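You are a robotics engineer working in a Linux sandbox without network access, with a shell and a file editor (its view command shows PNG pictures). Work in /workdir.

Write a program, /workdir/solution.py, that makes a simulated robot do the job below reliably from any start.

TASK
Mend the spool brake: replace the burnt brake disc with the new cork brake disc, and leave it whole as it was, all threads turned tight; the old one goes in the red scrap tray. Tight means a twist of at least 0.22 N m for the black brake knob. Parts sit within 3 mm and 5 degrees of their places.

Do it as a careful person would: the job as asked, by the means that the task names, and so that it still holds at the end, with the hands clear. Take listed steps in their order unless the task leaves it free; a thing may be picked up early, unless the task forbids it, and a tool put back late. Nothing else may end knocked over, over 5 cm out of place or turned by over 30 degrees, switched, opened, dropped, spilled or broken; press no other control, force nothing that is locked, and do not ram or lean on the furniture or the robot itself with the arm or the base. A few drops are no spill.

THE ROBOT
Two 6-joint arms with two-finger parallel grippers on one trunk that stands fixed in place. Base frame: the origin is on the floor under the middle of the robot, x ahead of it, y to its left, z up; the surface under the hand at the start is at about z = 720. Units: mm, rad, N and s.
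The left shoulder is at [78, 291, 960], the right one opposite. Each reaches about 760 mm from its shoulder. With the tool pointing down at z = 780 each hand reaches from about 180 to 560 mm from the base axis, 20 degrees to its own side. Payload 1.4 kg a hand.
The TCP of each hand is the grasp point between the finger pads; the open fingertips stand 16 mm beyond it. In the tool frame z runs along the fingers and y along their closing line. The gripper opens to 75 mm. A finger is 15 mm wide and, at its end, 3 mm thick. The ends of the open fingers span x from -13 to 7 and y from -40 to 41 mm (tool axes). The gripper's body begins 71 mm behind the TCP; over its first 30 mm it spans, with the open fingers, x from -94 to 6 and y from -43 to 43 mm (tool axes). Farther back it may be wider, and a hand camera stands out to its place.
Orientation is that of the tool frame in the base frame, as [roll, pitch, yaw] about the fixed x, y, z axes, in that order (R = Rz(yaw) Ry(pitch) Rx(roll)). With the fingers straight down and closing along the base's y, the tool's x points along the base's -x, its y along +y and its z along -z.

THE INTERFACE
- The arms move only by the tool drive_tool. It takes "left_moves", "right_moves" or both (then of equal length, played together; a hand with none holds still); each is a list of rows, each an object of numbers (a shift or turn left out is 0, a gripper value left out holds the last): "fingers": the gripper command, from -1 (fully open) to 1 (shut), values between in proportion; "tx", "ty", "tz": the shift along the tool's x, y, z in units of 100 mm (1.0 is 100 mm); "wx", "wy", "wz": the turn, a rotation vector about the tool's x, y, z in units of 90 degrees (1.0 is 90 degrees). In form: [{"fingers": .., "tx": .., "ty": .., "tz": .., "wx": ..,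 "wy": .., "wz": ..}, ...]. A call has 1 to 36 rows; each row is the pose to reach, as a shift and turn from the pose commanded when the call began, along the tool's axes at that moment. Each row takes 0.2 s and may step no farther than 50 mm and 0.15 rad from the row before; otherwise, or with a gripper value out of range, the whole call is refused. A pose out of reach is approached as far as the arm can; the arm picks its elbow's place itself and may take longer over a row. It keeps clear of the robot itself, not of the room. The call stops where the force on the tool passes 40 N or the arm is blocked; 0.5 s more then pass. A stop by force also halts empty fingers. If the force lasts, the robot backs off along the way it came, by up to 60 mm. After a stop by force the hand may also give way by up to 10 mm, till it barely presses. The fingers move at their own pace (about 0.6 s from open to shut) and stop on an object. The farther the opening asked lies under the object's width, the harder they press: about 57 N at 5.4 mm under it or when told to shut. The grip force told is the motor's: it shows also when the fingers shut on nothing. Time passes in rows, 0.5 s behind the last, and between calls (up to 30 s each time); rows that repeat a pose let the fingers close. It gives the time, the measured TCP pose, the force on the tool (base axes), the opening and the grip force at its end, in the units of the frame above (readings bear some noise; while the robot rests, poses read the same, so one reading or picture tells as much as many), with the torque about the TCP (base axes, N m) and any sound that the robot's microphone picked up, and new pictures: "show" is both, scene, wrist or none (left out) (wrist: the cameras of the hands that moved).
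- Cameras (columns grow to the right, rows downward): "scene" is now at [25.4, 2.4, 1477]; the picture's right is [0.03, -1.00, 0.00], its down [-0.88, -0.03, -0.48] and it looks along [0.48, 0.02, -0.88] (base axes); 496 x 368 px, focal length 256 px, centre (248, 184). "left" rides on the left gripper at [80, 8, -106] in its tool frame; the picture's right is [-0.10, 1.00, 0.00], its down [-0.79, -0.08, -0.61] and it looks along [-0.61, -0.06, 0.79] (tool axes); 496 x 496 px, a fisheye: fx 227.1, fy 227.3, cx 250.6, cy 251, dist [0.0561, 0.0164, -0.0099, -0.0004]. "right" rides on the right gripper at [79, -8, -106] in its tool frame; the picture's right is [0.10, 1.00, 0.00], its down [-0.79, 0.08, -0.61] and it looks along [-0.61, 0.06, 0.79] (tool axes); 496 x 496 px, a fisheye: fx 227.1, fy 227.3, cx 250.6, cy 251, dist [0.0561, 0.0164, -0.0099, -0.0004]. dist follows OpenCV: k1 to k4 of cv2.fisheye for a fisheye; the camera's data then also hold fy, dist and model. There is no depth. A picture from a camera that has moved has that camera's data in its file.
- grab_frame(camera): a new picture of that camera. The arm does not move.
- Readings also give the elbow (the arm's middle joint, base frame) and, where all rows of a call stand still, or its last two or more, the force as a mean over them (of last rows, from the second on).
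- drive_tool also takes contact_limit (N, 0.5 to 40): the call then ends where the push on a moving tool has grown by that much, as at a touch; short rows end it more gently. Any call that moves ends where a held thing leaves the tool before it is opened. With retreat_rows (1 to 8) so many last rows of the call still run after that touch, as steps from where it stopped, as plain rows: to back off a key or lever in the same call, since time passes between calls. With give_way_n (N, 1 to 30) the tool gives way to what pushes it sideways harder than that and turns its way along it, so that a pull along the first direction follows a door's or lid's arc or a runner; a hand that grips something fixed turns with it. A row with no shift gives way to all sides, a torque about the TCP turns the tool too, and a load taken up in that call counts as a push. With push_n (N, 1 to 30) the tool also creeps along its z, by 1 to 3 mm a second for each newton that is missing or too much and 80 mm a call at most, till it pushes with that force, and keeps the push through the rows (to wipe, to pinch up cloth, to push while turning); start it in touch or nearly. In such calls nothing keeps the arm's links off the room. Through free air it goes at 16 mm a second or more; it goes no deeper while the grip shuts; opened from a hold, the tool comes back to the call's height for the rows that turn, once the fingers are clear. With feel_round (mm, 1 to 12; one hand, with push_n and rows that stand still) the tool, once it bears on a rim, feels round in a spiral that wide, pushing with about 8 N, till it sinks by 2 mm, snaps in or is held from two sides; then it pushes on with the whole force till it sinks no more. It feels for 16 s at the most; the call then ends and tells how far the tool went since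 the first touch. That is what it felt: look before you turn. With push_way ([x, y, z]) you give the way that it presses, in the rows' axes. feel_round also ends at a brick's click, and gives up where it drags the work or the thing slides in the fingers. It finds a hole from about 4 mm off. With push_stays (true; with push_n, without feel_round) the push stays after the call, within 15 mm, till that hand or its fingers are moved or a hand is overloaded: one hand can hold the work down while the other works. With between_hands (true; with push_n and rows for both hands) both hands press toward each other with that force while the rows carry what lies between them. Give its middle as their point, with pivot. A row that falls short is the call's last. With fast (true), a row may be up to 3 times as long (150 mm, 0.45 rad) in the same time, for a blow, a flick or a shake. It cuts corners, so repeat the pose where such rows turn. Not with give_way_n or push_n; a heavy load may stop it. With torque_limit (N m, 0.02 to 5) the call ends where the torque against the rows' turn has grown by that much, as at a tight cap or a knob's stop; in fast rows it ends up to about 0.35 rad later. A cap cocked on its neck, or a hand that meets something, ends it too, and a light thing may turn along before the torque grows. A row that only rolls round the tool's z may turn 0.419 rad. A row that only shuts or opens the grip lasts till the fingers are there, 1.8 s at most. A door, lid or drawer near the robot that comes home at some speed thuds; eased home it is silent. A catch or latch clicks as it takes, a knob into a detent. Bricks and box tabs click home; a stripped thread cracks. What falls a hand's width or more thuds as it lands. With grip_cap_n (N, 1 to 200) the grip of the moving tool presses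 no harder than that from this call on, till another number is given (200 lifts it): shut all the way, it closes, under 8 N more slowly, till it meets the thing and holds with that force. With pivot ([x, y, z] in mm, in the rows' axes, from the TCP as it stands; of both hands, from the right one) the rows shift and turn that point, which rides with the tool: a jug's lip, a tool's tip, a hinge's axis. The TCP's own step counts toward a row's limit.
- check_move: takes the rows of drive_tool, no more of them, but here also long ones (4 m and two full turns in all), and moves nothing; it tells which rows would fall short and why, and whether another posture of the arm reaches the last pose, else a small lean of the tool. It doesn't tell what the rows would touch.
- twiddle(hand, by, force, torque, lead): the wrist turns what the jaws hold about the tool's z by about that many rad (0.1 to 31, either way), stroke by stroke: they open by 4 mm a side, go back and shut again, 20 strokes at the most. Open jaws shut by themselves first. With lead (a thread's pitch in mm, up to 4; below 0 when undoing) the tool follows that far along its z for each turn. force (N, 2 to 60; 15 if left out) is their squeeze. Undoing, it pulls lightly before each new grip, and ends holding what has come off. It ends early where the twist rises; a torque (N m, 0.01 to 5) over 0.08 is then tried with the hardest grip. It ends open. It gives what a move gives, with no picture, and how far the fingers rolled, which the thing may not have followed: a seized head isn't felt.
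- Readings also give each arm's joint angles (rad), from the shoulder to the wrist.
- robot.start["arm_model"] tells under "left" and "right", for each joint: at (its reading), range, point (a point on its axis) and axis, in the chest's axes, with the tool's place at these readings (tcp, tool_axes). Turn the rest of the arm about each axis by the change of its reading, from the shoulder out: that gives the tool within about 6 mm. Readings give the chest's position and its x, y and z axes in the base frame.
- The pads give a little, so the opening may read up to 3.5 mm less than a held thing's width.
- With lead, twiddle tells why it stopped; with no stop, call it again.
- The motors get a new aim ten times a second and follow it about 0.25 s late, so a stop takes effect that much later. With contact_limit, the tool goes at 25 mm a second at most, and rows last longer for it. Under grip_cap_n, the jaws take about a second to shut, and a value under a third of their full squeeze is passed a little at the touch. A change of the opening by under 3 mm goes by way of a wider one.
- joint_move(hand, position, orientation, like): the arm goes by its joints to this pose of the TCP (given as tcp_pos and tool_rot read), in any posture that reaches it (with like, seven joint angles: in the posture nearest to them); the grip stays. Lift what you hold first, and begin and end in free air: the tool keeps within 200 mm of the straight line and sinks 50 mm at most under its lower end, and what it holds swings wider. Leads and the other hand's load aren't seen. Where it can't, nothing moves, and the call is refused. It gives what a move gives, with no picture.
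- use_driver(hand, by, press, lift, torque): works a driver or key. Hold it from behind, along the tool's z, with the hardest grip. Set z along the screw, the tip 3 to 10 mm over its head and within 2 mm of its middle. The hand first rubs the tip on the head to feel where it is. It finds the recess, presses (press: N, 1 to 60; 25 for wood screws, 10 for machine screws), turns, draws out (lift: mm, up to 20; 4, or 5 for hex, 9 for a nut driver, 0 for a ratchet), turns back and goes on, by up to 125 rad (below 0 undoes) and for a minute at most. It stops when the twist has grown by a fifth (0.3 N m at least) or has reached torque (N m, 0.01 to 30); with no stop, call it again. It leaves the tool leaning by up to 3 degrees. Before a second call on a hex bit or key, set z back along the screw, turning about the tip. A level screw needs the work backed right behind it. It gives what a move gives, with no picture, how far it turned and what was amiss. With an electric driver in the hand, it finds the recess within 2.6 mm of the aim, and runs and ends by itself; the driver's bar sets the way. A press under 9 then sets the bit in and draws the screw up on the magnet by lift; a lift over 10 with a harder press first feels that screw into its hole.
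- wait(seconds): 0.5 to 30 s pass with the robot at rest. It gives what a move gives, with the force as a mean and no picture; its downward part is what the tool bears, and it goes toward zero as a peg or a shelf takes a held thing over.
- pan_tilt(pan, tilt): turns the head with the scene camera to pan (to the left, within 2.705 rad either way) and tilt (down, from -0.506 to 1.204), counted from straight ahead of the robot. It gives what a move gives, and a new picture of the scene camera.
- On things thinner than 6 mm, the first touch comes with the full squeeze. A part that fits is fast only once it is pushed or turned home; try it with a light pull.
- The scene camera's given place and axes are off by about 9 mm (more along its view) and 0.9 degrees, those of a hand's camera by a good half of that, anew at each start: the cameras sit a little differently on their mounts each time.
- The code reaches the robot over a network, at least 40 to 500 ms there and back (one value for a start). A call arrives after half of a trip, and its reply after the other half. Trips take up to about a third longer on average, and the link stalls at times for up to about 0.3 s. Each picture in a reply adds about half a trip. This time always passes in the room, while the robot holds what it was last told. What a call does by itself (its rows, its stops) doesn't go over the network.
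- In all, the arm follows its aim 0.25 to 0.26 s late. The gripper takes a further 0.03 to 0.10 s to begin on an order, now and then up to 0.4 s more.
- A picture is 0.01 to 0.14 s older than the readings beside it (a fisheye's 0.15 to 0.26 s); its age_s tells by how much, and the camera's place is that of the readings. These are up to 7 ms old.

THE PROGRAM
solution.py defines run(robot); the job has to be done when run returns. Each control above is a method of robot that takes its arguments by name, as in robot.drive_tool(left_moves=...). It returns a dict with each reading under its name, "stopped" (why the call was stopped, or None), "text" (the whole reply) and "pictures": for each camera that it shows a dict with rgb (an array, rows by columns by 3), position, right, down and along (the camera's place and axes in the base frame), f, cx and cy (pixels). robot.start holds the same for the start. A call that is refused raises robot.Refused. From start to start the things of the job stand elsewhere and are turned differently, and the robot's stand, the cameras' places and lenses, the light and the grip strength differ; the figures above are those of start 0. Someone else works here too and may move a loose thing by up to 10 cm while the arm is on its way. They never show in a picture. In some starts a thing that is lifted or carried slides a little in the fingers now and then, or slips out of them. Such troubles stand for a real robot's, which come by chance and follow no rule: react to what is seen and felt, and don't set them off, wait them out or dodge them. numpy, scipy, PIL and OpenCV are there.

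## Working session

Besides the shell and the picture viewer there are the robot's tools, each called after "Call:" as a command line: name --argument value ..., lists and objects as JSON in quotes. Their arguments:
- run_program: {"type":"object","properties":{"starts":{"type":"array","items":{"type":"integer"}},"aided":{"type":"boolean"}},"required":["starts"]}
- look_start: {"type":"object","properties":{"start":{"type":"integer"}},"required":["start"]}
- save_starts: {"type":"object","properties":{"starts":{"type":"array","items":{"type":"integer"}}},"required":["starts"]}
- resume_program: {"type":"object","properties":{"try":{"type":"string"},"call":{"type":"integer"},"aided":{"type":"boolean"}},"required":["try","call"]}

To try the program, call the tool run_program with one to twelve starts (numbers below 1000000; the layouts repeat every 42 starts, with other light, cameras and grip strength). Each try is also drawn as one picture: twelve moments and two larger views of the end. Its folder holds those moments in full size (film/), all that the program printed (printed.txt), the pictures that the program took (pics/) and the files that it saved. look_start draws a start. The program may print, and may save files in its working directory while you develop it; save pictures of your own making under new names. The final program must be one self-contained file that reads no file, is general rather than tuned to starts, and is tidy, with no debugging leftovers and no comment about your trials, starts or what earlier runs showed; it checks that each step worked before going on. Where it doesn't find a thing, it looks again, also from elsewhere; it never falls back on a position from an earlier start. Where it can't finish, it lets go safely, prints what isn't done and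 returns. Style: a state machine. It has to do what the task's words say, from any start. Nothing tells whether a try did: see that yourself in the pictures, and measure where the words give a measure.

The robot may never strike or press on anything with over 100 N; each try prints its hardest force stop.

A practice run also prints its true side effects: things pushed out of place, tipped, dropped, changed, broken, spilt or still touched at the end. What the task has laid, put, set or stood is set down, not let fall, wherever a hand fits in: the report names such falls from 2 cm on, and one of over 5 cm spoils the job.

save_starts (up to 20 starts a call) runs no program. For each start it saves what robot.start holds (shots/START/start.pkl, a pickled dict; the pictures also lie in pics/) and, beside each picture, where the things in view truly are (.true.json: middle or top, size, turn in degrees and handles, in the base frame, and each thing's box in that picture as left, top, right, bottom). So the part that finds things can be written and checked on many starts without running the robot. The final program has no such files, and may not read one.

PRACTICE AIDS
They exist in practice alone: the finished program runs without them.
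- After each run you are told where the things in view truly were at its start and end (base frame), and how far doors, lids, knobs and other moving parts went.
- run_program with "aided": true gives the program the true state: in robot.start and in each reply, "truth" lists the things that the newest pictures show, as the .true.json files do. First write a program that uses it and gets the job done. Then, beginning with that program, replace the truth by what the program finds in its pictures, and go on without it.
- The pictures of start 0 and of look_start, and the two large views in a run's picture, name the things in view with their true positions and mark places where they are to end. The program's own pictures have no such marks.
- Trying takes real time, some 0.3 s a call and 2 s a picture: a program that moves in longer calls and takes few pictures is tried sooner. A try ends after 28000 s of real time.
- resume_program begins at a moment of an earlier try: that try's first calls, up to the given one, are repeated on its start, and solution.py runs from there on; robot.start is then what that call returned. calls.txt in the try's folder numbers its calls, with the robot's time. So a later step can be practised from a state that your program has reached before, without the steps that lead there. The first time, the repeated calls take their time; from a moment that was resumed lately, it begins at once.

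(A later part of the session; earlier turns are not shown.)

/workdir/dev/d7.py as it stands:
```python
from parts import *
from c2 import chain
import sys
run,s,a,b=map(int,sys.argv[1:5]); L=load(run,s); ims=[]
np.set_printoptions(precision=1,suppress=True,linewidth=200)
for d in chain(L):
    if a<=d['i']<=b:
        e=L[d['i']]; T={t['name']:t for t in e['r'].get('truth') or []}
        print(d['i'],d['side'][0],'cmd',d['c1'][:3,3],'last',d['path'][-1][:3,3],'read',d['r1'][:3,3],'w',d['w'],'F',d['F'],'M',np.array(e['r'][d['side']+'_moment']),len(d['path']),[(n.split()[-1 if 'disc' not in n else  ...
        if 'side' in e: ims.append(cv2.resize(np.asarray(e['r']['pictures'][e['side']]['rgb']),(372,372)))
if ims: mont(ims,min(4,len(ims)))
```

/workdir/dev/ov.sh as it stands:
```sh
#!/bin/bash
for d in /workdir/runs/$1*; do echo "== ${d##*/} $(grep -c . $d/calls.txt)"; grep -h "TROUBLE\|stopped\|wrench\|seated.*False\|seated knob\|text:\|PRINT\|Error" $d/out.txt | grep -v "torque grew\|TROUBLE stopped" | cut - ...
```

View /workdir/dev/m.png

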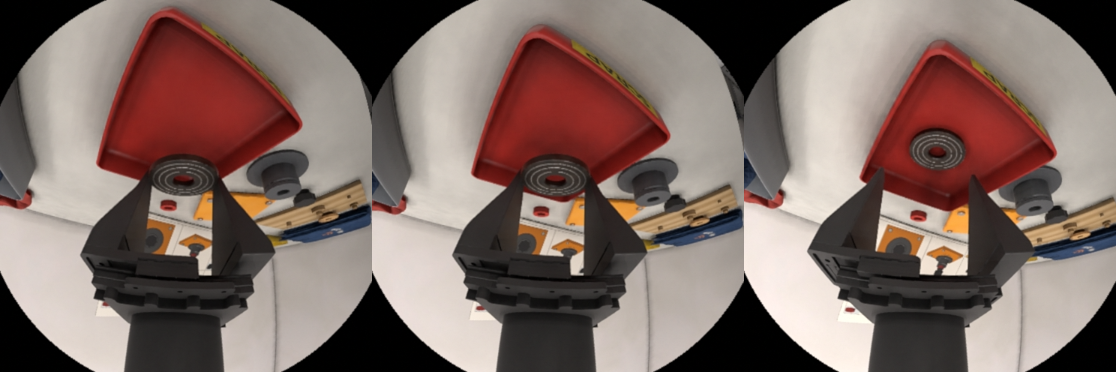

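Call:
run_program --starts '[114,115,116,117,118,119,120,121,122,123,124,125]' --aided true

```text
start 114: the program ran to its end; ended at 726 s after 232 calls; force stops 0; side effects: none; picture: runs/021_start114/film.png
truly, at the start (base frame, mm): orange spindle stand middle [414.0, -92.0, 761.0], turned -45.0 degrees; new cork brake disc middle [360.0, 188.0, 745.0], turned -88.0 degrees; grey spool hub middle [414.0, -92.0, 762.0], turned -45.0 degrees; red spring bush middle [414.0, -92.0, 786.0], turned -45.0 degrees; black brake knob middle [414.0, -92.0, 804.0], turned -45.0 degrees; brake scrap top [377.0, -301.0, 724.0], turned -110.0 degrees; red scrap tray middle [377.0, -301.0, 735.0], turned -110.0 degrees; peg board middle [387.0, 146.0, 735.0], turned -88.0 degrees; blue work t-shirt middle [382.0, -542.0, 768.0]; grey laundry tray middle [360.0, -550.0, 750.0], turned 180.0 degrees; spool brake leaflet middle [689.0, -100.0, 853.0], turned -95.0 degrees
truly, at the end (base frame, mm): orange spindle stand middle [414.0, -92.0, 761.0], turned -45.0 degrees; new cork brake disc middle [414.0, -92.0, 741.0], turned -116.0 degrees; grey spool hub middle [414.0, -93.0, 762.0], turned -46.0 degrees; red spring bush middle [413.0, -93.0, 786.0], turned -57.0 degrees; black brake knob middle [414.0, -92.0, 804.0], turned 30.0 degrees; burnt brake disc middle [377.0, -296.0, 727.0], turned -75.0 degrees; brake scrap top [378.0, -292.0, 724.0], turned -110.0 degrees; blue work t-shirt middle [382.0, -542.0, 768.0]; grey laundry tray middle [360.0, -550.0, 750.0], turned 180.0 degrees; folded blue t-shirt middle [377.0, 418.0, 749.0], turned -89.0 degrees; folded blue t-shirt middle [382.0, 422.0, 729.0], turned -91.0 degrees; red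 scrap tray middle [378.0, -292.0, 735.0], turned -110.0 degrees

start 115: the program ran to its end; ended at 473 s after 170 calls; force stops 0; side effects: none; picture: runs/021_start115/film.png
truly, at the start (base frame, mm): orange spindle stand middle [380.0, -114.0, 761.0], turned -134.0 degrees; new cork brake disc middle [309.0, 153.0, 745.0], turned -95.0 degrees; grey spool hub middle [380.0, -114.0, 762.0], turned -134.0 degrees; red spring bush middle [380.0, -114.0, 786.0], turned -134.0 degrees; black brake knob middle [380.0, -114.0, 804.0], turned -134.0 degrees; brake scrap top [363.0, -328.0, 724.0], turned -102.0 degrees; peg board middle [330.0, 108.0, 735.0], turned -95.0 degrees; red scrap tray middle [363.0, -328.0, 735.0], turned -102.0 degrees; blue work t-shirt middle [382.0, -542.0, 768.0]; grey laundry tray middle [360.0, -550.0, 750.0], turned 180.0 degrees; spool brake leaflet middle [664.0, -44.0, 853.0], turned -104.0 degrees; folded blue t-shirt middle [377.0, 418.0, 749.0], turned -89.0 degrees; folded blue t-shirt middle [382.0, 422.0, 729.0], turned -91.0 degrees
truly, at the end (base frame, mm): orange spindle stand middle [380.0, -113.0, 761.0], turned -134.0 degrees; new cork brake disc middle [309.0, 153.0, 745.0], turned -95.0 degrees; grey spool hub middle [381.0, -114.0, 762.0], turned -138.0 degrees; red spring bush middle [463.0, -211.0, 726.0], turned -152.0 degrees; black brake knob middle [267.0, -40.0, 732.0], turned -157.0 degrees; brake scrap top [363.0, -328.0, 724.0], turned -102.0 degrees; blue work t-shirt middle [382.0, -542.0, 768.0]; grey laundry tray middle [360.0, -550.0, 750.0], turned 180.0 degrees; folded blue t-shirt middle [377.0, 418.0, 749.0], turned -89.0 degrees; folded blue t-shirt middle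 [382.0, 422.0, 729.0], turned -91.0 degrees; red scrap tray middle [363.0, -328.0, 735.0], turned -102.0 degrees
Gave up (the fingers do not get round the burnt disc). Not done: scrapping the burnt disc, fitting the cork disc, fitting the hub, fitting the bush, fitting the knob, tightening the knob

start 116: the program ran to its end; ended at 762 s after 234 calls; force stops 0; side effects: none; picture: runs/021_start116/film.png
truly, at the start (base frame, mm): orange spindle stand middle [378.0, -45.0, 761.0], turned -113.0 degrees; new cork brake disc middle [261.0, 216.0, 745.0], turned -95.0 degrees; grey spool hub middle [378.0, -45.0, 762.0], turned -113.0 degrees; red spring bush middle [378.0, -45.0, 786.0], turned -113.0 degrees; black brake knob middle [378.0, -45.0, 804.0], turned -113.0 degrees; brake scrap top [327.0, -254.0, 724.0], turned -71.0 degrees; red scrap tray middle [327.0, -254.0, 735.0], turned -71.0 degrees; peg board middle [282.0, 171.0, 735.0], turned -95.0 degrees; blue work t-shirt middle [332.0, -492.0, 768.0]; spool brake leaflet middle [618.0, 26.0, 853.0], turned -85.0 degrees; grey laundry tray middle [310.0, -500.0, 750.0], turned 180.0 degrees; folded blue t-shirt middle [327.0, 468.0, 749.0], turned -89.0 degrees; folded blue t-shirt middle [332.0, 472.0, 729.0], turned -91.0 degrees
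truly, at the end (base frame, mm): orange spindle stand middle [378.0, -46.0, 761.0], turned -113.0 degrees; grey spool hub middle [378.0, -46.0, 762.0], turned -114.0 degrees; red spring bush middle [379.0, -46.0, 786.0], turned -114.0 degrees; black brake knob middle [378.0, -46.0, 804.0], turned -59.0 degrees; burnt brake disc middle [330.0, -261.0, 727.0], turned -144.0 degrees; brake scrap top [329.0, -263.0, 724.0], turned -71.0 degrees; blue work t-shirt middle [332.0, -492.0, 768.0]; folded blue t-shirt middle [327.0, 468.0, 749.0], turned -89.0 degrees; grey laundry tray middle [310.0, -500.0, 750.0], turned 180.0 degrees; folded blue t-shirt middle [332.0, 472.0, 729.0], turned -91.0 degrees; red scrap tray middle [329.0, -263.0, 735.0], turned -71.0 degrees; peg board middle [282.0, 171.0, 735.0], turned -95.0 degrees; red towel middle [599.0, -532.0, 735.0]

start 117: the program ran to its end; ended at 693 s after 225 calls; force stops 0; side effects: none; picture: runs/021_start117/film.png
truly, at the start (base frame, mm): orange spindle stand middle [403.0, 167.0, 761.0], turned 2.0 degrees; new cork brake disc middle [198.0, 384.0, 745.0], turned -45.0 degrees; grey spool hub middle [403.0, 167.0, 762.0], turned 2.0 degrees; red spring bush middle [403.0, 167.0, 786.0], turned 2.0 degrees; black brake knob middle [403.0, 167.0, 804.0], turned 2.0 degrees; brake scrap top [560.0, 27.0, 724.0], turned -43.0 degrees; peg board middle [246.0, 372.0, 735.0], turned -45.0 degrees; spool brake leaflet middle [583.0, 418.0, 853.0], turned -46.0 degrees; red scrap tray middle [560.0, 27.0, 735.0], turned -43.0 degrees
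truly, at the end (base frame, mm): orange spindle stand middle [403.0, 167.0, 761.0], turned 2.0 degrees; grey spool hub middle [403.0, 167.0, 762.0], turned 2.0 degrees; red spring bush middle [403.0, 167.0, 786.0], turned 2.0 degrees; black brake knob middle [403.0, 167.0, 804.0], turned 63.0 degrees; burnt brake disc middle [557.0, 32.0, 727.0], turned -4.0 degrees; brake scrap top [560.0, 28.0, 724.0], turned -43.0 degrees; peg board middle [246.0, 372.0, 735.0], turned -45.0 degrees; folded blue t-shirt middle [41.0, 562.0, 749.0], turned -44.0 degrees; folded blue t-shirt middle [42.0, 569.0, 729.0], turned -46.0 degrees; yellow tray middle [307.0, 732.0, 735.0], turned -135.0 degrees; spool brake leaflet middle [583.0, 418.0, 853.0], turned -46.0 degrees

start 118: the program ran to its end; ended at 701 s after 229 calls; force stops 0; side effects: none; picture: runs/021_start118/film.png
truly, at the start (base frame, mm): orange spindle stand middle [451.0, 64.0, 761.0], turned -58.0 degrees; new cork brake disc middle [456.0, 339.0, 745.0], turned -92.0 degrees; grey spool hub middle [451.0, 64.0, 762.0], turned -58.0 degrees; red spring bush middle [451.0, 64.0, 786.0], turned -58.0 degrees; black brake knob middle [451.0, 64.0, 804.0], turned -58.0 degrees; brake scrap top [409.0, -147.0, 724.0], turned -107.0 degrees; peg board middle [480.0, 296.0, 735.0], turned -92.0 degrees; red scrap tray middle [409.0, -147.0, 735.0], turned -107.0 degrees; folded blue t-shirt middle [477.0, 568.0, 749.0], turned -89.0 degrees; folded blue t-shirt middle [482.0, 572.0, 729.0], turned -91.0 degrees; spool brake leaflet middle [745.0, 105.0, 853.0], turned -86.0 degrees
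truly, at the end (base frame, mm): orange spindle stand middle [451.0, 64.0, 761.0], turned -58.0 degrees; grey spool hub middle [451.0, 64.0, 762.0], turned -60.0 degrees; red spring bush middle [452.0, 64.0, 786.0], turned -58.0 degrees; black brake knob middle [451.0, 64.0, 804.0], turned -5.0 degrees; burnt brake disc middle [419.0, -145.0, 727.0], turned -77.0 degrees; brake scrap top [414.0, -154.0, 724.0], turned -107.0 degrees; blue work t-shirt middle [482.0, -392.0, 768.0]; folded blue t-shirt middle [477.0, 568.0, 749.0], turned -89.0 degrees; grey laundry tray middle [460.0, -400.0, 750.0], turned 180.0 degrees; folded blue t-shirt middle [482.0, 572.0, 729.0], turned -91.0 degrees; peg board middle [480.0, 296.0, 735.0], turned -92.0 degrees

start 119: the program ran to its end; ended at 731 s after 233 calls; force stops 0; side effects: none; picture: runs/021_start119/film.png
truly, at the start (base frame, mm): orange spindle stand middle [408.0, 31.0, 761.0], turned -75.0 degrees; new cork brake disc middle [351.0, 270.0, 745.0], turned -89.0 degrees; grey spool hub middle [408.0, 31.0, 762.0], turned -75.0 degrees; red spring bush middle [408.0, 31.0, 786.0], turned -75.0 degrees; black brake knob middle [408.0, 31.0, 804.0], turned -75.0 degrees; brake scrap top [295.0, -154.0, 724.0], turned -77.0 degrees; peg board middle [377.0, 227.0, 735.0], turned -89.0 degrees; red scrap tray middle [295.0, -154.0, 735.0], turned -77.0 degrees; folded blue t-shirt middle [377.0, 518.0, 749.0], turned -89.0 degrees; folded blue t-shirt middle [382.0, 522.0, 729.0], turned -91.0 degrees; blue work t-shirt middle [382.0, -442.0, 768.0]; spool brake leaflet middle [666.0, -68.0, 853.0], turned -78.0 degrees; grey laundry tray middle [360.0, -450.0, 750.0], turned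 180.0 degrees
truly, at the end (base frame, mm): orange spindle stand middle [409.0, 31.0, 761.0], turned -75.0 degrees; grey spool hub middle [409.0, 31.0, 762.0], turned -75.0 degrees; red spring bush middle [409.0, 31.0, 786.0], turned -93.0 degrees; black brake knob middle [409.0, 31.0, 804.0], turned -5.0 degrees; burnt brake disc middle [293.0, -151.0, 727.0], turned -86.0 degrees; brake scrap top [290.0, -145.0, 724.0], turned -77.0 degrees; blue work t-shirt middle [382.0, -442.0, 768.0]; folded blue t-shirt middle [377.0, 518.0, 749.0], turned -89.0 degrees; grey laundry tray middle [360.0, -450.0, 750.0], turned 180.0 degrees; folded blue t-shirt middle [382.0, 522.0, 729.0], turned -91.0 degrees; peg board middle [377.0, 227.0, 735.0], turned -89.0 degrees; red scrap tray middle [290.0, -145.0, 735.0], turned -77.0 degrees

start 120: the program ran to its end; ended at 791 s after 234 calls; force stops 0; side effects: none; picture: runs/021_start120/film.png
truly, at the start (base frame, mm): orange spindle stand middle [359.0, -52.0, 761.0], turned -136.0 degrees; new cork brake disc middle [363.0, 222.0, 745.0], turned -96.0 degrees; grey spool hub middle [359.0, -52.0, 762.0], turned -136.0 degrees; red spring bush middle [359.0, -52.0, 786.0], turned -136.0 degrees; black brake knob middle [359.0, -52.0, 804.0], turned -136.0 degrees; brake scrap top [335.0, -263.0, 724.0], turned -97.0 degrees; red scrap tray middle [335.0, -263.0, 735.0], turned -97.0 degrees; peg board middle [384.0, 177.0, 735.0], turned -96.0 degrees; blue work t-shirt middle [382.0, -492.0, 768.0]; grey laundry tray middle [360.0, -500.0, 750.0], turned 180.0 degrees; spool brake leaflet middle [666.0, 52.0, 853.0], turned -89.0 degrees; folded blue t-shirt middle [377.0, 468.0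, 749.0], turned -89.0 degrees; folded blue t-shirt middle [382.0, 472.0, 729.0], turned -91.0 degrees
truly, at the end (base frame, mm): orange spindle stand middle [358.0, -53.0, 761.0], turned -135.0 degrees; grey spool hub middle [358.0, -52.0, 762.0], turned -137.0 degrees; red spring bush middle [357.0, -52.0, 786.0], turned -135.0 degrees; black brake knob middle [358.0, -53.0, 804.0], turned -79.0 degrees; burnt brake disc middle [338.0, -270.0, 727.0], turned -168.0 degrees; brake scrap top [337.0, -272.0, 724.0], turned -97.0 degrees; blue work t-shirt middle [382.0, -492.0, 768.0]; folded blue t-shirt middle [377.0, 468.0, 749.0], turned -89.0 degrees; grey laundry tray middle [360.0, -500.0, 750.0], turned 180.0 degrees; folded blue t-shirt middle [382.0, 472.0, 729.0], turned -91.0 degrees; red scrap tray middle [337.0, -272.0, 735.0], turned -97.0 degrees; peg board middle [384.0, 177.0, 735.0], turned -96.0 degrees

start 121: the program ran to its end; ended at 796 s after 250 calls; force stops 0; side effects: none; picture: runs/021_start121/film.png
truly, at the start (base frame, mm): orange spindle stand middle [454.0, -112.0, 761.0], turned -69.0 degrees; new cork brake disc middle [450.0, 152.0, 745.0], turned -85.0 degrees; grey spool hub middle [454.0, -112.0, 762.0], turned -69.0 degrees; black brake knob middle [454.0, -112.0, 804.0], turned -69.0 degrees; brake scrap top [474.0, -303.0, 724.0], turned -86.0 degrees; red scrap tray middle [474.0, -303.0, 735.0], turned -86.0 degrees; peg board middle [479.0, 112.0, 735.0], turned -85.0 degrees; blue work t-shirt middle [482.0, -542.0, 768.0]; grey laundry tray middle [460.0, -550.0, 750.0], turned 180.0 degrees
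truly, at the end (base frame, mm): orange spindle stand middle [455.0, -113.0, 761.0], turned -69.0 degrees; new cork brake disc middle [577.0, -43.0, 723.0], turned -100.0 degrees; grey spool hub middle [333.0, -198.0, 738.0], turned -74.0 degrees; red spring bush middle [332.0, -289.0, 726.0], turned -93.0 degrees; black brake knob middle [327.0, -34.0, 732.0], turned -110.0 degrees; burnt brake disc middle [476.0, -307.0, 727.0], turned -96.0 degrees; brake scrap top [474.0, -308.0, 724.0], turned -86.0 degrees; blue work t-shirt middle [482.0, -542.0, 768.0]; folded blue t-shirt middle [477.0, 418.0, 749.0], turned -89.0 degrees; grey laundry tray middle [460.0, -550.0, 750.0], turned 180.0 degrees; folded blue t-shirt middle [482.0, 422.0, 729.0], turned -91.0 degrees; red scrap tray middle [474.0, -308.0, 735.0], turned -86.0 degrees
Gave up (the stand is not in sight). Not done: fitting the cork disc, fitting the hub, fitting the bush, fitting the knob, tightening the knob

start 122: the program ran to its end; ended at 774 s after 231 calls; force stops 0; side effects: none; picture: runs/021_start122/film.png
truly, at the start (base frame, mm): orange spindle stand middle [321.0, -49.0, 761.0], turned -97.0 degrees; new cork brake disc middle [297.0, 181.0, 745.0], turned -90.0 degrees; grey spool hub middle [321.0, -49.0, 762.0], turned -97.0 degrees; red spring bush middle [321.0, -49.0, 786.0], turned -97.0 degrees; black brake knob middle [321.0, -49.0, 804.0], turned -97.0 degrees; brake scrap top [312.0, -271.0, 724.0], turned -97.0 degrees; peg board middle [322.0, 138.0, 735.0], turned -90.0 degrees; red scrap tray middle [312.0, -271.0, 735.0], turned -97.0 degrees; blue work t-shirt middle [382.0, -492.0, 768.0]; spool brake leaflet middle [629.0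, -17.0, 853.0], turned -106.0 degrees; grey laundry tray middle [360.0, -500.0, 750.0], turned 180.0 degrees; folded blue t-shirt middle [377.0, 468.0, 749.0], turned -89.0 degrees; folded blue t-shirt middle [382.0, 472.0, 729.0], turned -91.0 degrees
truly, at the end (base frame, mm): orange spindle stand middle [321.0, -50.0, 761.0], turned -97.0 degrees; grey spool hub middle [321.0, -50.0, 762.0], turned -97.0 degrees; red spring bush middle [321.0, -50.0, 786.0], turned -97.0 degrees; black brake knob middle [321.0, -50.0, 804.0], turned -46.0 degrees; burnt brake disc middle [313.0, -273.0, 727.0], turned -136.0 degrees; brake scrap top [313.0, -274.0, 724.0], turned -97.0 degrees; blue work t-shirt middle [382.0, -492.0, 768.0]; folded blue t-shirt middle [377.0, 468.0, 749.0], turned -89.0 degrees; grey laundry tray middle [360.0, -500.0, 750.0], turned 180.0 degrees; folded blue t-shirt middle [382.0, 472.0, 729.0], turned -91.0 degrees; red scrap tray middle [313.0, -274.0, 735.0], turned -97.0 degrees; peg board middle [322.0, 138.0, 735.0], turned -90.0 degrees

start 123: the program ran to its end; ended at 726 s after 230 calls; force stops 0; side effects: none; picture: runs/021_start123/film.png
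truly, at the start (base frame, mm): orange spindle stand middle [469.0, -102.0, 761.0], turned -73.0 degrees; new cork brake disc middle [460.0, 161.0, 745.0], turned -93.0 degrees; grey spool hub middle [469.0, -102.0, 762.0], turned -73.0 degrees; black brake knob middle [469.0, -102.0, 804.0], turned -73.0 degrees; brake scrap top [401.0, -286.0, 724.0], turned -91.0 degrees; red scrap tray middle [401.0, -286.0, 735.0], turned -91.0 degrees; peg board middle [483.0, 117.0, 735.0], turned -93.0 degrees; blue work t-shirt middle [482.0, -542.0, 768.0]; grey laundry tray middle [460.0, -550.0, 750.0], turned 180.0 degrees
truly, at the end (base frame, mm): orange spindle stand middle [469.0, -103.0, 761.0], turned -73.0 degrees; new cork brake disc middle [579.0, -31.0, 723.0], turned -95.0 degrees; grey spool hub middle [331.0, -147.0, 738.0], turned -70.0 degrees; red spring bush middle [544.0, -214.0, 726.0], turned -89.0 degrees; black brake knob middle [332.0, -43.0, 732.0], turned -105.0 degrees; burnt brake disc middle [401.0, -290.0, 727.0], turned -97.0 degrees; brake scrap top [401.0, -294.0, 724.0], turned -90.0 degrees; blue work t-shirt middle [482.0, -542.0, 768.0]; grey laundry tray middle [460.0, -550.0, 750.0], turned 180.0 degrees; folded blue t-shirt middle [477.0, 418.0, 749.0], turned -89.0 degrees; folded blue t-shirt middle [482.0, 422.0, 729.0], turned -91.0 degrees; red scrap tray middle [401.0, -294.0, 735.0], turned -90.0 degrees
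Gave up (the stand is not in sight). Not done: fitting the cork disc, fitting the hub, fitting the bush, fitting the knob, tightening the knob

start 124: the program ran to its end; ended at 710 s after 228 calls; force stops 0; side effects: none; picture: runs/021_start124/film.png
truly, at the start (base frame, mm): orange spindle stand middle [455.0, -94.0, 761.0], turned -111.0 degrees; new cork brake disc middle [413.0, 172.0, 745.0], turned -87.0 degrees; grey spool hub middle [455.0, -94.0, 762.0], turned -111.0 degrees; red spring bush middle [455.0, -94.0, 786.0], turned -111.0 degrees; black brake knob middle [455.0, -94.0, 804.0], turned -111.0 degrees; brake scrap top [469.0, -299.0, 724.0], turned -109.0 degrees; peg board middle [440.0, 130.0, 735.0], turned -87.0 degrees; red scrap tray middle [469.0, -299.0, 735.0], turned -109.0 degrees; blue work t-shirt middle [432.0, -542.0, 768.0]; spool brake leaflet middle [707.0, -73.0, 853.0], turned -86.0 degrees; folded blue t-shirt middle [427.0, 418.0, 749.0], turned -89.0 degrees; folded blue t-shirt middle [432.0, 422.0, 729.0], turned -91.0 degrees; grey laundry tray middle [410.0, -550.0, 750.0], turned 180.0 degrees
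truly, at the end (base frame, mm): orange spindle stand middle [455.0, -94.0, 761.0], turned -111.0 degrees; new cork brake disc middle [455.0, -93.0, 741.0], turned -115.0 degrees; grey spool hub middle [455.0, -94.0, 762.0], turned -109.0 degrees; red spring bush middle [455.0, -94.0, 786.0], turned -96.0 degrees; black brake knob middle [455.0, -94.0, 804.0], turned -51.0 degrees; burnt brake disc middle [470.0, -302.0, 727.0], turned -139.0 degrees; brake scrap top [469.0, -299.0, 724.0], turned -109.0 degrees; blue work t-shirt middle [432.0, -542.0, 768.0]; grey laundry tray middle [410.0, -550.0, 750.0], turned 180.0 degrees; folded blue t-shirt middle [427.0, 418.0, 749.0], turned -89.0 degrees; folded blue t-shirt middle [432.0, 422.0, 729.0], turned -91.0 degrees; red scrap tray middle [469.0, -299.0, 735.0], turned -109.0 degrees

start 125: the program ran to its end; ended at 744 s after 230 calls; force stops 0; side effects: none; picture: runs/021_start125/film.png
truly, at the start (base frame, mm): orange spindle stand middle [364.0, -94.0, 761.0], turned -49.0 degrees; new cork brake disc middle [281.0, 172.0, 745.0], turned -99.0 degrees; grey spool hub middle [364.0, -94.0, 762.0], turned -49.0 degrees; red spring bush middle [364.0, -94.0, 786.0], turned -49.0 degrees; black brake knob middle [364.0, -94.0, 804.0], turned -49.0 degrees; brake scrap top [406.0, -337.0, 724.0], turned -100.0 degrees; red scrap tray middle [406.0, -337.0, 735.0], turned -100.0 degrees; peg board middle [299.0, 126.0, 735.0], turned -99.0 degrees; blue work t-shirt middle [332.0, -542.0, 768.0]; spool brake leaflet middle [589.0, -19.0, 853.0], turned -87.0 degrees; grey laundry tray middle [310.0, -550.0, 750.0], turned 180.0 degrees; folded blue t-shirt middle [327.0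, 418.0, 749.0], turned -89.0 degrees
truly, at the end (base frame, mm): orange spindle stand middle [363.0, -95.0, 761.0], turned -49.0 degrees; new cork brake disc middle [363.0, -95.0, 741.0], turned -130.0 degrees; grey spool hub middle [363.0, -95.0, 762.0], turned -48.0 degrees; red spring bush middle [363.0, -94.0, 786.0], turned -36.0 degrees; black brake knob middle [363.0, -95.0, 804.0], turned 10.0 degrees; burnt brake disc middle [410.0, -347.0, 727.0], turned -90.0 degrees; brake scrap top [406.0, -347.0, 724.0], turned -100.0 degrees; blue work t-shirt middle [332.0, -542.0, 768.0]; folded blue t-shirt middle [327.0, 418.0, 749.0], turned -89.0 degrees; grey laundry tray middle [310.0, -550.0, 750.0], turned 180.0 degrees; folded blue t-shirt middle [332.0, 422.0, 729.0], turned -91.0 degrees; red scrap tray middle [406.0, -347.0, 735.0], turned -100.0 degrees; red towel middle [598.0, -582.0, 735.0]
```

```bash
cd /workdir; dev/ov.sh 021 | grep -v "wrench True\|seated knob True"; sed -n '/STATE park_hub/,$p' runs/021_start115/out.txt | cut -c1-170 | head -32; sed -n '/STATE fit_cork/,$p' runs/021_start121/out.txt | cut -c1-190 | head -50
```

```text
== 021_start114 232
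== 021_start115 170
 82  289 TROUBLE the hub is not between the fingers
 85  293   seated hub False q0.94 TRUE [-2, -3, 60] t13 y-134
 94  316 TROUBLE the fingers do not get round the burnt disc
170  473 PRINT Gave up (the fingers do not get round the burnt disc). Not done: scrapping the burnt disc, fitting the cork disc, fitting the
== 021_start116 234
== 021_start117 225
== 021_start118 229
== 021_start119 233
== 021_start120 234
== 021_start121 250
121  437 TROUBLE the stand is not in sight
172  589 TROUBLE the cork disc does not slide down the spindle
250  796 PRINT Gave up (the stand is not in sight). Not done: fitting the cork disc, fitting the hub, fitting the bush, fitting the knob, ti
== 021_start122 231
== 021_start123 230
117  421 TROUBLE the stand is not in sight
140  486 TROUBLE the cork disc does not slide down the spindle
230  725 PRINT Gave up (the stand is not in sight). Not done: fitting the cork disc, fitting the hub, fitting the bush, fitting the knob, ti
== 021_start124 228
== 021_start125 230
 77  275 STATE park_hub
 78  279  route hub right lean 13.0 cost 10 veer 0 to [ 534. -300.] off [ 4.4 -5.4  5.8] [-0.9 -1.8  2.1] mount True
 79  282   home miss [-0.5 -0.  -3.6] F [-0.3 -0.7  2.4] lag [-0.9 -0.7 -1.6]
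 80  285   home miss [-0.9  0.4  1.3] F [ 0.  -0.6  0.6] lag [-0.8 -0.6 -1. ]
 82  289 TROUBLE the hub is not between the fingers
 84  291 STATE search
 85  293   seated hub False q0.94 TRUE [-2, -3, 60] t13 y-134
 86  297 STATE scrap_burnt_disc
 87  300  route burnt disc right lean 13.0 cost 1 veer 0 to [ 368.9 -337.1] off [ 6.  -5.   5.6] [-1.  -0.9  2.3] mount True
 90  307   home miss [3.5 2.6 1.2] F [-3.1 -2.4  8.4] lag [  4.1   4.3 -12.6]
 94  316   home miss [  2.8   2.1 -16. ] F [-6.3 -5.8 22.5] lag [ 16.   12.9 -30.1]
 94  316 TROUBLE the fingers do not get round the burnt disc
 96  319 STATE scrap_burnt_disc
 96  319  route burnt disc right lean 13.0 cost 1 veer 0 to [ 368.9 -337.1] off [ 5.1 -6.8  6.7] [-0.6 -1.   2.3] mount True
 98  325   home miss [-0.9 -1.2 -0.1] F [-1.2 -0.1  1.5] lag [-0.8 -1.6 -3.2]
102  332   home miss [ -1.4  -1.4 -16. ] F [-2.1 -1.4 18.8] lag [ -5.8  -7.4 -30. ]
102  332 TROUBLE the fingers do not get round the burnt disc
104  336 STATE scrap_burnt_disc
104  336  route burnt disc right lean 13.0 cost 1 veer 0 to [ 368.9 -337.1] off [ 4.8 -4.4  6.5] [-0.4 -1.3  2.3] mount True
106  341   home miss [-1.1  0.6 -1.3] F [0.4 0.5 1.1] lag [-2.4 -1.2 -3.3]
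110  349   home miss [ -1.    0.3 -16.1] F [-1.8 -2.8 20.2] lag [ -5.8  -0.6 -30.2]
110  349 TROUBLE the fingers do not get round the burnt disc
112  352 STATE scrap_burnt_disc
112  352  route burnt disc right lean 13.0 cost 1 veer 0 to [ 368.9 -337.1] off [ 5.7 -6.3  6.5] [-0.4 -1.2  2.2] mount True
114  358   home miss [ 1.4 -1.1 -0.2] F [-0.2 -0.7  0.8] lag [-1.  -2.  -2.7]
118  365   home miss [  0.9  -1.3 -16. ] F [-4.5 -2.2 19. ] lag [  2.1  -6.2 -30. ]
118  365 TROUBLE the fingers do not get round the burnt disc
120  369 STATE scrap_burnt_disc
120  369  route burnt disc right lean 13.0 cost 1 veer 0 to [ 368.9 -337.1] off [ 3.8 -3.8  6.7] [-0.4 -1.4  2.5] mount True
122  374   home miss [-2.1  2.3 -0.9] F [0.3 0.2 0.1] lag [-2.6  0.1 -2.6]
126  382   home miss [ -2.    1.6 -16.2] F [-2.  -5.3 19. ] lag [ -8.8   6.6 -30.3]
126  382 TROUBLE the fingers do not get round the burnt disc
102  375 STATE fit_cork_disc
104  386    part cork disc q0.92 [ -0.5 274.3  22.5] slant 2.1 TRUE [-4, 264, 22] t0 y-85
105  389    part cork disc q0.93 [  0.6 276.7  23.2] slant 2.3 TRUE [-4, 264, 22] t0 y-85
105  389  route cork disc left lean 30.0 cost 21 veer 0 to [ 448.6 -109.4] off [-5.9 22.6 -3.3] [0.8 1.  0.3] mount True
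106  392    part cork disc q0.91 [  0.2 275.6  22.9] slant 2.2 TRUE [-4, 264, 22] t0 y-85
106  392   home miss [-1.9  0.1 -4.8] F [ 0.  -0.1  0.2] lag [-1.3  0.7 -3. ]
107  394    part cork disc q0.94 [ -0.8 275.4  23.1] slant 2.0 TRUE [-4, 264, 22] t0 y-85
107  394   home miss [-0.4 -0.1  0. ] F [-0.6 -0.2  0. ] lag [-0.7  0.8 -3.1]
109  398    load cork disc q0.76 w 54.7 [ 3.3 -0.1 16.3] 30.3 at [ -2.9 276.2  50. ] TRUE [-7, 265, 49] t1 y-85
110  403    load cork disc q0.75 w 54.7 [ 4.4 -0.2 14.4] 31.4 at [ -0.2   3.3 105.7] TRUE [6, 1, 98] t2 y-112
111  406    load cork disc q0.75 w 54.7 [ 3.1 -0.2 16.7] 30.0 at [ 1.1 -0.6 80.8] TRUE [1, -2, 79] t1 y-112
112  409    load cork disc q0.78 w 54.7 [ 4.2 -0.3 14.9] 31.3 at [-0.9 -1.6 98.6] TRUE [0, -4, 97] t1 y-112
113  412    load cork disc q0.80 w 54.7 [ 3.9 -0.3 15.4] 30.8 at [-0.9 -0.7 88.6] TRUE [-2, -4, 87] t0 y-112
114  415    load cork disc q0.78 w 54.7 [ 4.2 -0.2 14.8] 31.2 at [-0.8  0.2 91.9] TRUE [-1, -2, 90] t0 y-112
114  415   home miss [ 1.4 -0.2 -1.1] F [ 1.1 -1.6  0.1] lag [0.5 0.5 0.3]
121  437 TROUBLE the stand is not in sight
124  443 STATE fit_cork_disc
125  445    load cork disc q0.77 w 54.7 [ 4.3 -0.3 14.7] 31.9 at [ 0.   3.2 94.4] TRUE [1, -2, 92] t1 y-112
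126  448    load cork disc q0.81 w 54.7 [ 4.1 -0.3 15.2] 31.6 at [ 0.5 -1.7 96.2] TRUE [0, -5, 94] t1 y-112
127  451    load cork disc q0.80 w 54.7 [ 4.1 -0.2 15.1] 31.7 at [ 0.6 -2.5 98.5] TRUE [1, -5, 97] t1 y-112
128  453    load cork disc q0.77 w 54.7 [ 4.1 -0.2 15. ] 31.7 at [-1.3  0.9 86.7] TRUE [-1, -1, 85] t1 y-112
129  457    load cork disc q0.78 w 54.7 [ 4.2 -0.3 14.9] 31.7 at [ 1.3 -0.6 92.7] TRUE [3, -2, 91] t0 y-112
129  457   home miss [-2.  -0.3 -1.5] F [ 0.4  0.4 -0.4] lag [-1.1  0.5 -3.6]
134  475 TROUBLE the stand is not in sight
136  479 STATE fit_cork_disc
137  481    load cork disc q0.79 w 54.7 [ 4.9 -0.1 13.6] 32.8 at [-2.1  2.2 96.7] TRUE [-2, -3, 91] t1 y-112
138  484    load cork disc q0.81 w 54.7 [ 4.1 -0.2 15.2] 32.2 at [ 2.5 -2.4 97.2] TRUE [2, -6, 95] t1 y-112
139  487    load cork disc q0.77 w 54.7 [ 4.7 -0.1 14. ] 32.7 at [ 0.1 -0.3 95.3] TRUE [1, -3, 93] t1 y-112
140  490    load cork disc q0.80 w 54.7 [ 4.6 -0.2 14.2] 32.7 at [-0.5  1.  89.7] TRUE [1, -2, 87] t0 y-112
140  490   home miss [ 0.2 -1.2  1.3] F [-0.2  0.3  1.8] lag [-0.2  0.  -4.4]
145  508 TROUBLE the stand is not in sight
147  512 STATE fit_cork_disc
148  514    load cork disc q0.77 w 54.7 [ 4.5 -0.4 14.3] 33.5 at [-0.6  2.6 93.2] TRUE [0, -1, 88] t1 y-112
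149  518    load cork disc q0.80 w 54.7 [ 4.  -0.3 15.2] 33.0 at [ 2.2 -2.  97.2] TRUE [2, -5, 96] t1 y-112
150  521    load cork disc q0.80 w 54.7 [ 4.3 -0.2 14.7] 33.3 at [ 0.5 -0.8 97.2] TRUE [1, -4, 96] t0 y-112
151  523    load cork disc q0.77 w 54.7 [ 4.6 -0.3 14.2] 33.5 at [-2.3  0.1 90.1] TRUE [-1, -3, 88] t0 y-112
152  526    load cork disc q0.78 w 54.7 [ 4.4 -0.2 14.6] 33.4 at [ 0.3 -1.1 90.7] TRUE [1, -4, 88] t1 y-112
152  526   home miss [-0.2  0.8  0.6] F [ 0.6 -0.6  0.1] lag [ 0.2  0.9 -3.6]
159  551 TROUBLE the stand is not in sight
163  559 STATE fit_cork_disc
164  561    load cork disc q0.74 w 54.6 [ 4.6 -0.2 14.3] 33.5 at [ 1.2  3.5 95. ] TRUE [2, -3, 93] t0 y-112
165  564    load cork disc q0.77 w 54.6 [ 4.2 -0.3 15. ] 33.1 at [-0.2 -2.6 97.2] TRUE [0, -5, 96] t1 y-113
166  567    load cork disc q0.75 w 54.6 [ 4.5 -0.2 14.4] 33.3 at [-1.7 -1.2 94.8] TRUE [-1, -4, 93] t1 y-112
167  570    load cork disc q0.74 w 54.6 [ 4.7 -0.2 14.1] 33.6 at [ 0.3  0.6 90.8] TRUE [2, -2, 88] t0 y-112
167  570   home miss [ 0.2 -0.8  0.6] F [ 2.3 -3.1  1. ] lag [ 0.2  0.1 -3.6]
172  589 TROUBLE the cork disc does not slide down the spindle
179  601 STATE fit_cork_disc
180  603    load cork disc q0.73 w 54.6 [ 4.9 -0.1 13.9] 34.8 at [ 0.7  0.8 97.2] TRUE [2, -3, 92] t1 y-112
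181  606    load cork disc q0.74 w 54.6 [ 3.7 -0.3 15.9] 33.8 at [ 1.2 -2.  96.9] TRUE [1, -4, 95] t1 y-113
182  609    load cork disc q0.74 w 54.6 [ 4.4 -0.3 14.8] 34.4 at [-1.9 -0.1 92.5] TRUE [-1, -2, 91] t1 y-113
```

```bash
cd /workdir/dev; python3 d7.py 21 121 114 123 cork
```

```text
114 l cmd [ 448.  -126.1  836.4] last [ 448.  -126.1  836.4] read [ 447.5 -126.6  836.1] w 54.7 F [ 1.1 -1.6  0.1] M [-0.  0. -0.] 7 [('new', [453.0, -114.0, 813.0], 0)]
115 l cmd [ 449.4 -126.3  816.4] last [ 449.4 -126.3  816.4] read [ 449.3 -128.   825.6] w 54.7 F [-1.9  1.9  1.8] M [0. 0. 0.] 5 [('new', [456.0, -116.0, 803.0], 1)]
116 l cmd [ 448.2 -125.1  796.4] last [ 448.2 -125.1  796.4] read [ 449.1 -128.1  823.9] w 54.7 F [ 0.7 -0.8  2.7] M [-0.  0.  0.] 5 [('new', [456.0, -115.0, 803.0], 1)]
117 l cmd [ 447.1 -124.2  790. ] last [ 447.1 -124.2  790. ] read [ 447.9 -127.6  812.2] w 54.7 F [-2.4  2.   7. ] M [0.1 0.1 0. ] 15 [('new', [455.0, -114.0, 791.0], 1)]
118 l cmd [ 446.1 -124.9  778.2] last [ 446.1 -124.9  778.2] read [ 447.  -128.1  811.4] w 54.7 F [-2.2  2.   9.8] M [0.2 0.2 0. ] 4 [('new', [455.0, -113.0, 791.0], 0)]
119 l cmd [ 445.4 -126.   777.4] last [ 445.4 -126.   777.4] read [ 446.3 -127.4  810. ] w 54.7 F [-3.4  2.9 10.5] M [0.1 0.1 0. ] 15 [('new', [454.0, -113.0, 789.0], 1)]
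120 l cmd [ 445.7 -127.3  776. ] last [ 445.7 -127.3  776. ] read [ 445.7 -127.3  772.2] w 54.7 F [ 1.8 -1.3 -0.1] M [ 0.  0. -0.] 15 [('new', [454.0, -112.0, 749.0], 1)]
121 l cmd [ 446.9 -131.8  765.5] last [ 446.9 -131.8  765.5] read [ 445.6 -128.5  769.7] w 54.7 F [-2.6  3.5  1.3] M [-0.  0. -0.] 4 [('new', [454.0, -112.0, 747.0], 1)]
122 l cmd [ 446.9 -131.8  773.5] last [ 446.9 -131.8  773.5] read [ 445.7 -128.6  769.9] w 54.7 F [-0.8  0.4 -0.4] M [-0. -0. -0.] 4 [('new', [454.0, -113.0, 747.0], 1)]
123 l cmd [ 446.9 -131.8  781.5] last [ 446.9 -131.8  781.5] read [ 445.7 -128.2  773.6] w 54.7 F [-0.3  0.3 -1. ] M [-0.1  0.   0. ] 4 [('new', [454.0, -112.0, 750.0], 2)]
```

View /workdir/dev/m.png

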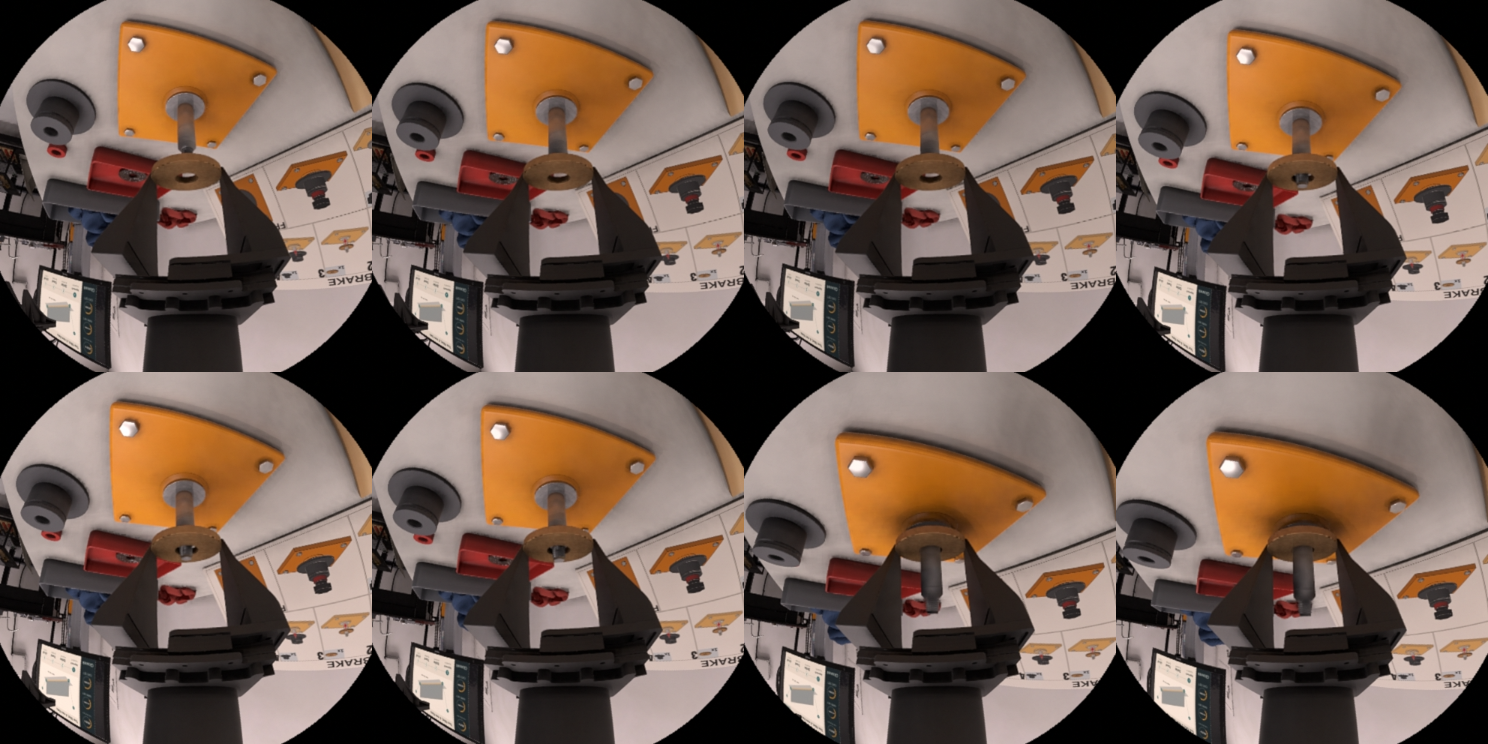

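```bash
cd /workdir/dev; python3 d7.py 21 121 167 173 cork | sed 's/last \[[^]]*\]//'; python3 d7.py 21 123 108 118 cork| sed 's/last \[[^]]*\]//'; python3 d7.py 21 123 134 141 cork| sed 's/last \[[^]]*\]//'; python3 d7.py 21 115 80 87 hub| sed 's/last \[[^]]*\]//'
```

```text
167 l cmd [ 449.8 -126.8  831.1]  read [ 449.6 -126.9  834.7] w 54.6 F [ 2.3 -3.1  1. ] M [0.1 0.1 0. ] 7 [('new', [456.0, -115.0, 811.0], 0)]
168 l cmd [ 450.  -127.5  811.1]  read [ 449.6 -128.4  815.7] w 54.6 F [-0.9  1.9  1.8] M [0. 0. 0.] 5 [('new', [456.0, -116.0, 793.0], 0)]
169 l cmd [ 448.6 -127.3  791.1]  read [ 448.4 -129.1  814.6] w 54.6 F [-1.9  3.3  7.8] M [0.1 0.1 0. ] 5 [('new', [456.0, -115.0, 793.0], 1)]
170 l cmd [ 447.4 -127.6  780.6]  read [ 448.  -128.7  812.6] w 54.6 F [-4.7  6.4 10.1] M [ 0.1  0.1 -0. ] 16 [('new', [456.0, -115.0, 792.0], 0)]
171 l cmd [ 446.6 -128.2  778.6]  read [ 447.4 -128.7  811.9] w 54.6 F [-3.   3.3 10.3] M [ 0.1  0.1 -0. ] 15 [('new', [456.0, -114.0, 791.0], 1)]
172 l cmd [ 446.3 -129.2  777.9]  read [ 446.7 -128.4  810.7] w 54.6 F [-4.3  4.3 11.3] M [0.1 0.1 0. ] 15 [('new', [455.0, -114.0, 790.0], 1)]
173 l cmd [ 446.3 -129.2  785.9]  read [ 446.3 -128.3  811. ] w 54.6 F [-4.7  5.5  6.6] M [ 0.1  0.  -0. ] 4 [('new', [455.0, -114.0, 790.0], 1)]
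108 l cmd [456.6 162.5 780.9]  read [455.3 163.4 776.5] w 52.9 F [-0.5  0.8 -0.7] M [-0.  -0.  -0.1] 7 [('new', [456.0, 162.0, 771.0], 1)]
109 l cmd [ 471.8 -101.8  834.9]  read [ 471.  -100.5  835.9] w 52.9 F [-2.1  2.6  0.8] M [ 0. -0.  0.] 13 [('new', [471.0, -105.0, 825.0], 1)]
110 l cmd [ 470.5 -101.5  821.2]  read [ 469.5 -100.   819.7] w 52.9 F [ 0.7 -0.5 -0.2] M [0.  0.  0.1] 4 [('new', [469.0, -104.0, 809.0], 0)]
111 l cmd [ 470.6 -101.5  801.1]  read [ 471.8 -101.1  813.6] w 52.9 F [0.8 0.8 6.2] M [0. 0. 0.] 5 [('new', [471.0, -106.0, 804.0], 1)]
112 l cmd [469.1 -99.6 781.2]  read [ 470.7 -101.4  811.7] w 52.9 F [-5.9  5.6  9.4] M [ 0.   0.1 -0.1] 17 [('new', [471.0, -105.0, 803.0], 2)]
113 l cmd [467.6 -99.2 777.8]  read [ 471.  -100.4  801.3] w 52.9 F [-2.6  4.1  6.4] M [ 0. -0.  0.] 15 [('new', [471.0, -105.0, 792.0], 1)]
114 l cmd [466.  -99.1 767.3]  read [ 470.4 -100.8  800.5] w 52.9 F [-3.6  4.1 10.9] M [0.1 0.  0. ] 4 [('new', [471.0, -104.0, 792.0], 0)]
115 l cmd [464.7 -99.5 766.5]  read [ 469.6 -100.5  799.8] w 52.9 F [-2.9  3.6  9.5] M [ 0.1  0.1 -0. ] 15 [('new', [470.0, -104.0, 791.0], 1)]
116 l cmd [ 463.5 -100.6  765.8]  read [ 469.2 -100.1  798.7] w 52.9 F [-4.7  6.1 10.2] M [ 0.1  0.  -0. ] 15 [('new', [470.0, -103.0, 790.0], 1)]
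117 l cmd [ 463.  -102.3  764.7]  read [ 467.8 -100.2  766. ] w 52.9 F [ 2.2 -0.4  0.1] M [ 0.   0.  -0.1] 15 [('new', [469.0, -103.0, 755.0], 2)]
118 l cmd [ 463.  -102.3  772.7]  read [468.  -99.6 766.9] w 52.9 F [ 2.  -1.4 -1. ] M [-0. -0. -0.] 4 [('new', [468.0, -102.0, 756.0], 2)]
134 l cmd [ 469.8 -102.1  828.7]  read [ 470.9 -100.8  832.3] w 52.9 F [-0.3  0.8  0.7] M [0.  0.  0.1] 7 [('new', [470.0, -106.0, 823.0], 1)]
135 l cmd [ 469.3 -101.4  817.7]  read [ 470.  -101.1  821. ] w 52.9 F [0.5 0.6 0.3] M [0.1 0.  0. ] 4 [('new', [469.0, -106.0, 811.0], 1)]
136 l cmd [469.5 -99.8 797.7]  read [ 470.1 -100.6  802.5] w 52.9 F [0.2 0.4 1. ] M [0.1 0.  0.1] 5 [('new', [469.0, -106.0, 793.0], 1)]
137 l cmd [470.2 -98.7 777.7]  read [470.9 -99.9 801.2] w 52.9 F [-2.5  2.8  6. ] M [0.1 0.1 0. ] 5 [('new', [469.0, -106.0, 792.0], 1)]
138 l cmd [470.5 -97.8 767.2]  read [471.6 -99.1 799.8] w 52.9 F [-5.   5.1 10.9] M [0.1 0.1 0. ] 16 [('new', [470.0, -104.0, 791.0], 1)]
139 l cmd [469.5 -98.3 765.8]  read [470.9 -99.3 799.2] w 52.9 F [-4.4  6.  11.2] M [ 0.1  0.1 -0. ] 15 [('new', [470.0, -104.0, 791.0], 1)]
140 l cmd [468.6 -99.3 765.2]  read [470.1 -99.4 798.7] w 52.9 F [-4.6  4.7 12. ] M [0.1 0.  0. ] 15 [('new', [470.0, -103.0, 790.0], 1)]
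141 l cmd [468.6 -99.3 773.2]  read [469.7 -99.5 798.9] w 52.9 F [-2.4  3.2  9.2] M [ 0.1  0.1 -0. ] 4 [('new', [470.0, -103.0, 790.0], 1)]
80 r cmd [ 378.  -113.9  768. ]  read [ 378.8 -113.3  769. ] w 74.8 F [ 0.  -0.6  0.6] M [0.1 0.  0. ] 7 [('hub', [380.0, -114.0, 762.0], 0)]
81 r cmd [ 378.  -113.9  768. ]  read [ 378.1 -113.8  768.4] w 48.1 F [-0.7 -0.6  0.6] M [-0.  0. -0.] 1 [('hub', [379.0, -114.0, 762.0], 0)]
82 r cmd [ 378.  -113.9  849. ]  read [ 375.3 -115.3  842. ] w 38.0 F [-0.1 -0.6 -0.5] M [ 0. -0.  0.] 13 [('hub', [378.0, -117.0, 798.0], 13)]
83 r cmd [ 378.  -113.9  849. ]  read [ 376.2 -114.4  843.4] w 75.1 F [-0.8 -0.5 -1.3] M [-0. -0.  0.] 1 [('hub', [378.0, -117.0, 798.0], 13)]
84 r cmd [ 378.  -113.9  854.7]  read [ 376.6 -114.7  850.4] w 75.1 F [ 0.   1.1 -0.5] M [ 0.  0. -0.] 3 [('hub', [378.0, -117.0, 798.0], 13)]
85 r cmd [ 399.2 -109.8  900. ]  read [ 399.1 -107.9  899.7] w 75.1 F [-2.3 -1.4 -0.9] M [ 0.  0. -0.] 4 [('hub', [378.0, -117.0, 798.0], 13)]
86 r cmd [ 434.6 -159.7  900. ]  read [ 435.8 -158.5  898.5] w 75.1 F [-2.1 -1.1 -0.3] M [ 0. -0. -0.] 4 [('hub', [378.0, -117.0, 798.0], 13)]
87 r cmd [ 376.6 -115.9  842.9]  read [ 378.  -116.5  841.7] w 75.1 F [ 0.8  0.4 -0.1] M [-0.  0.  0.] 5 [('hub', [378.0, -117.0, 798.0], 13)]
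```

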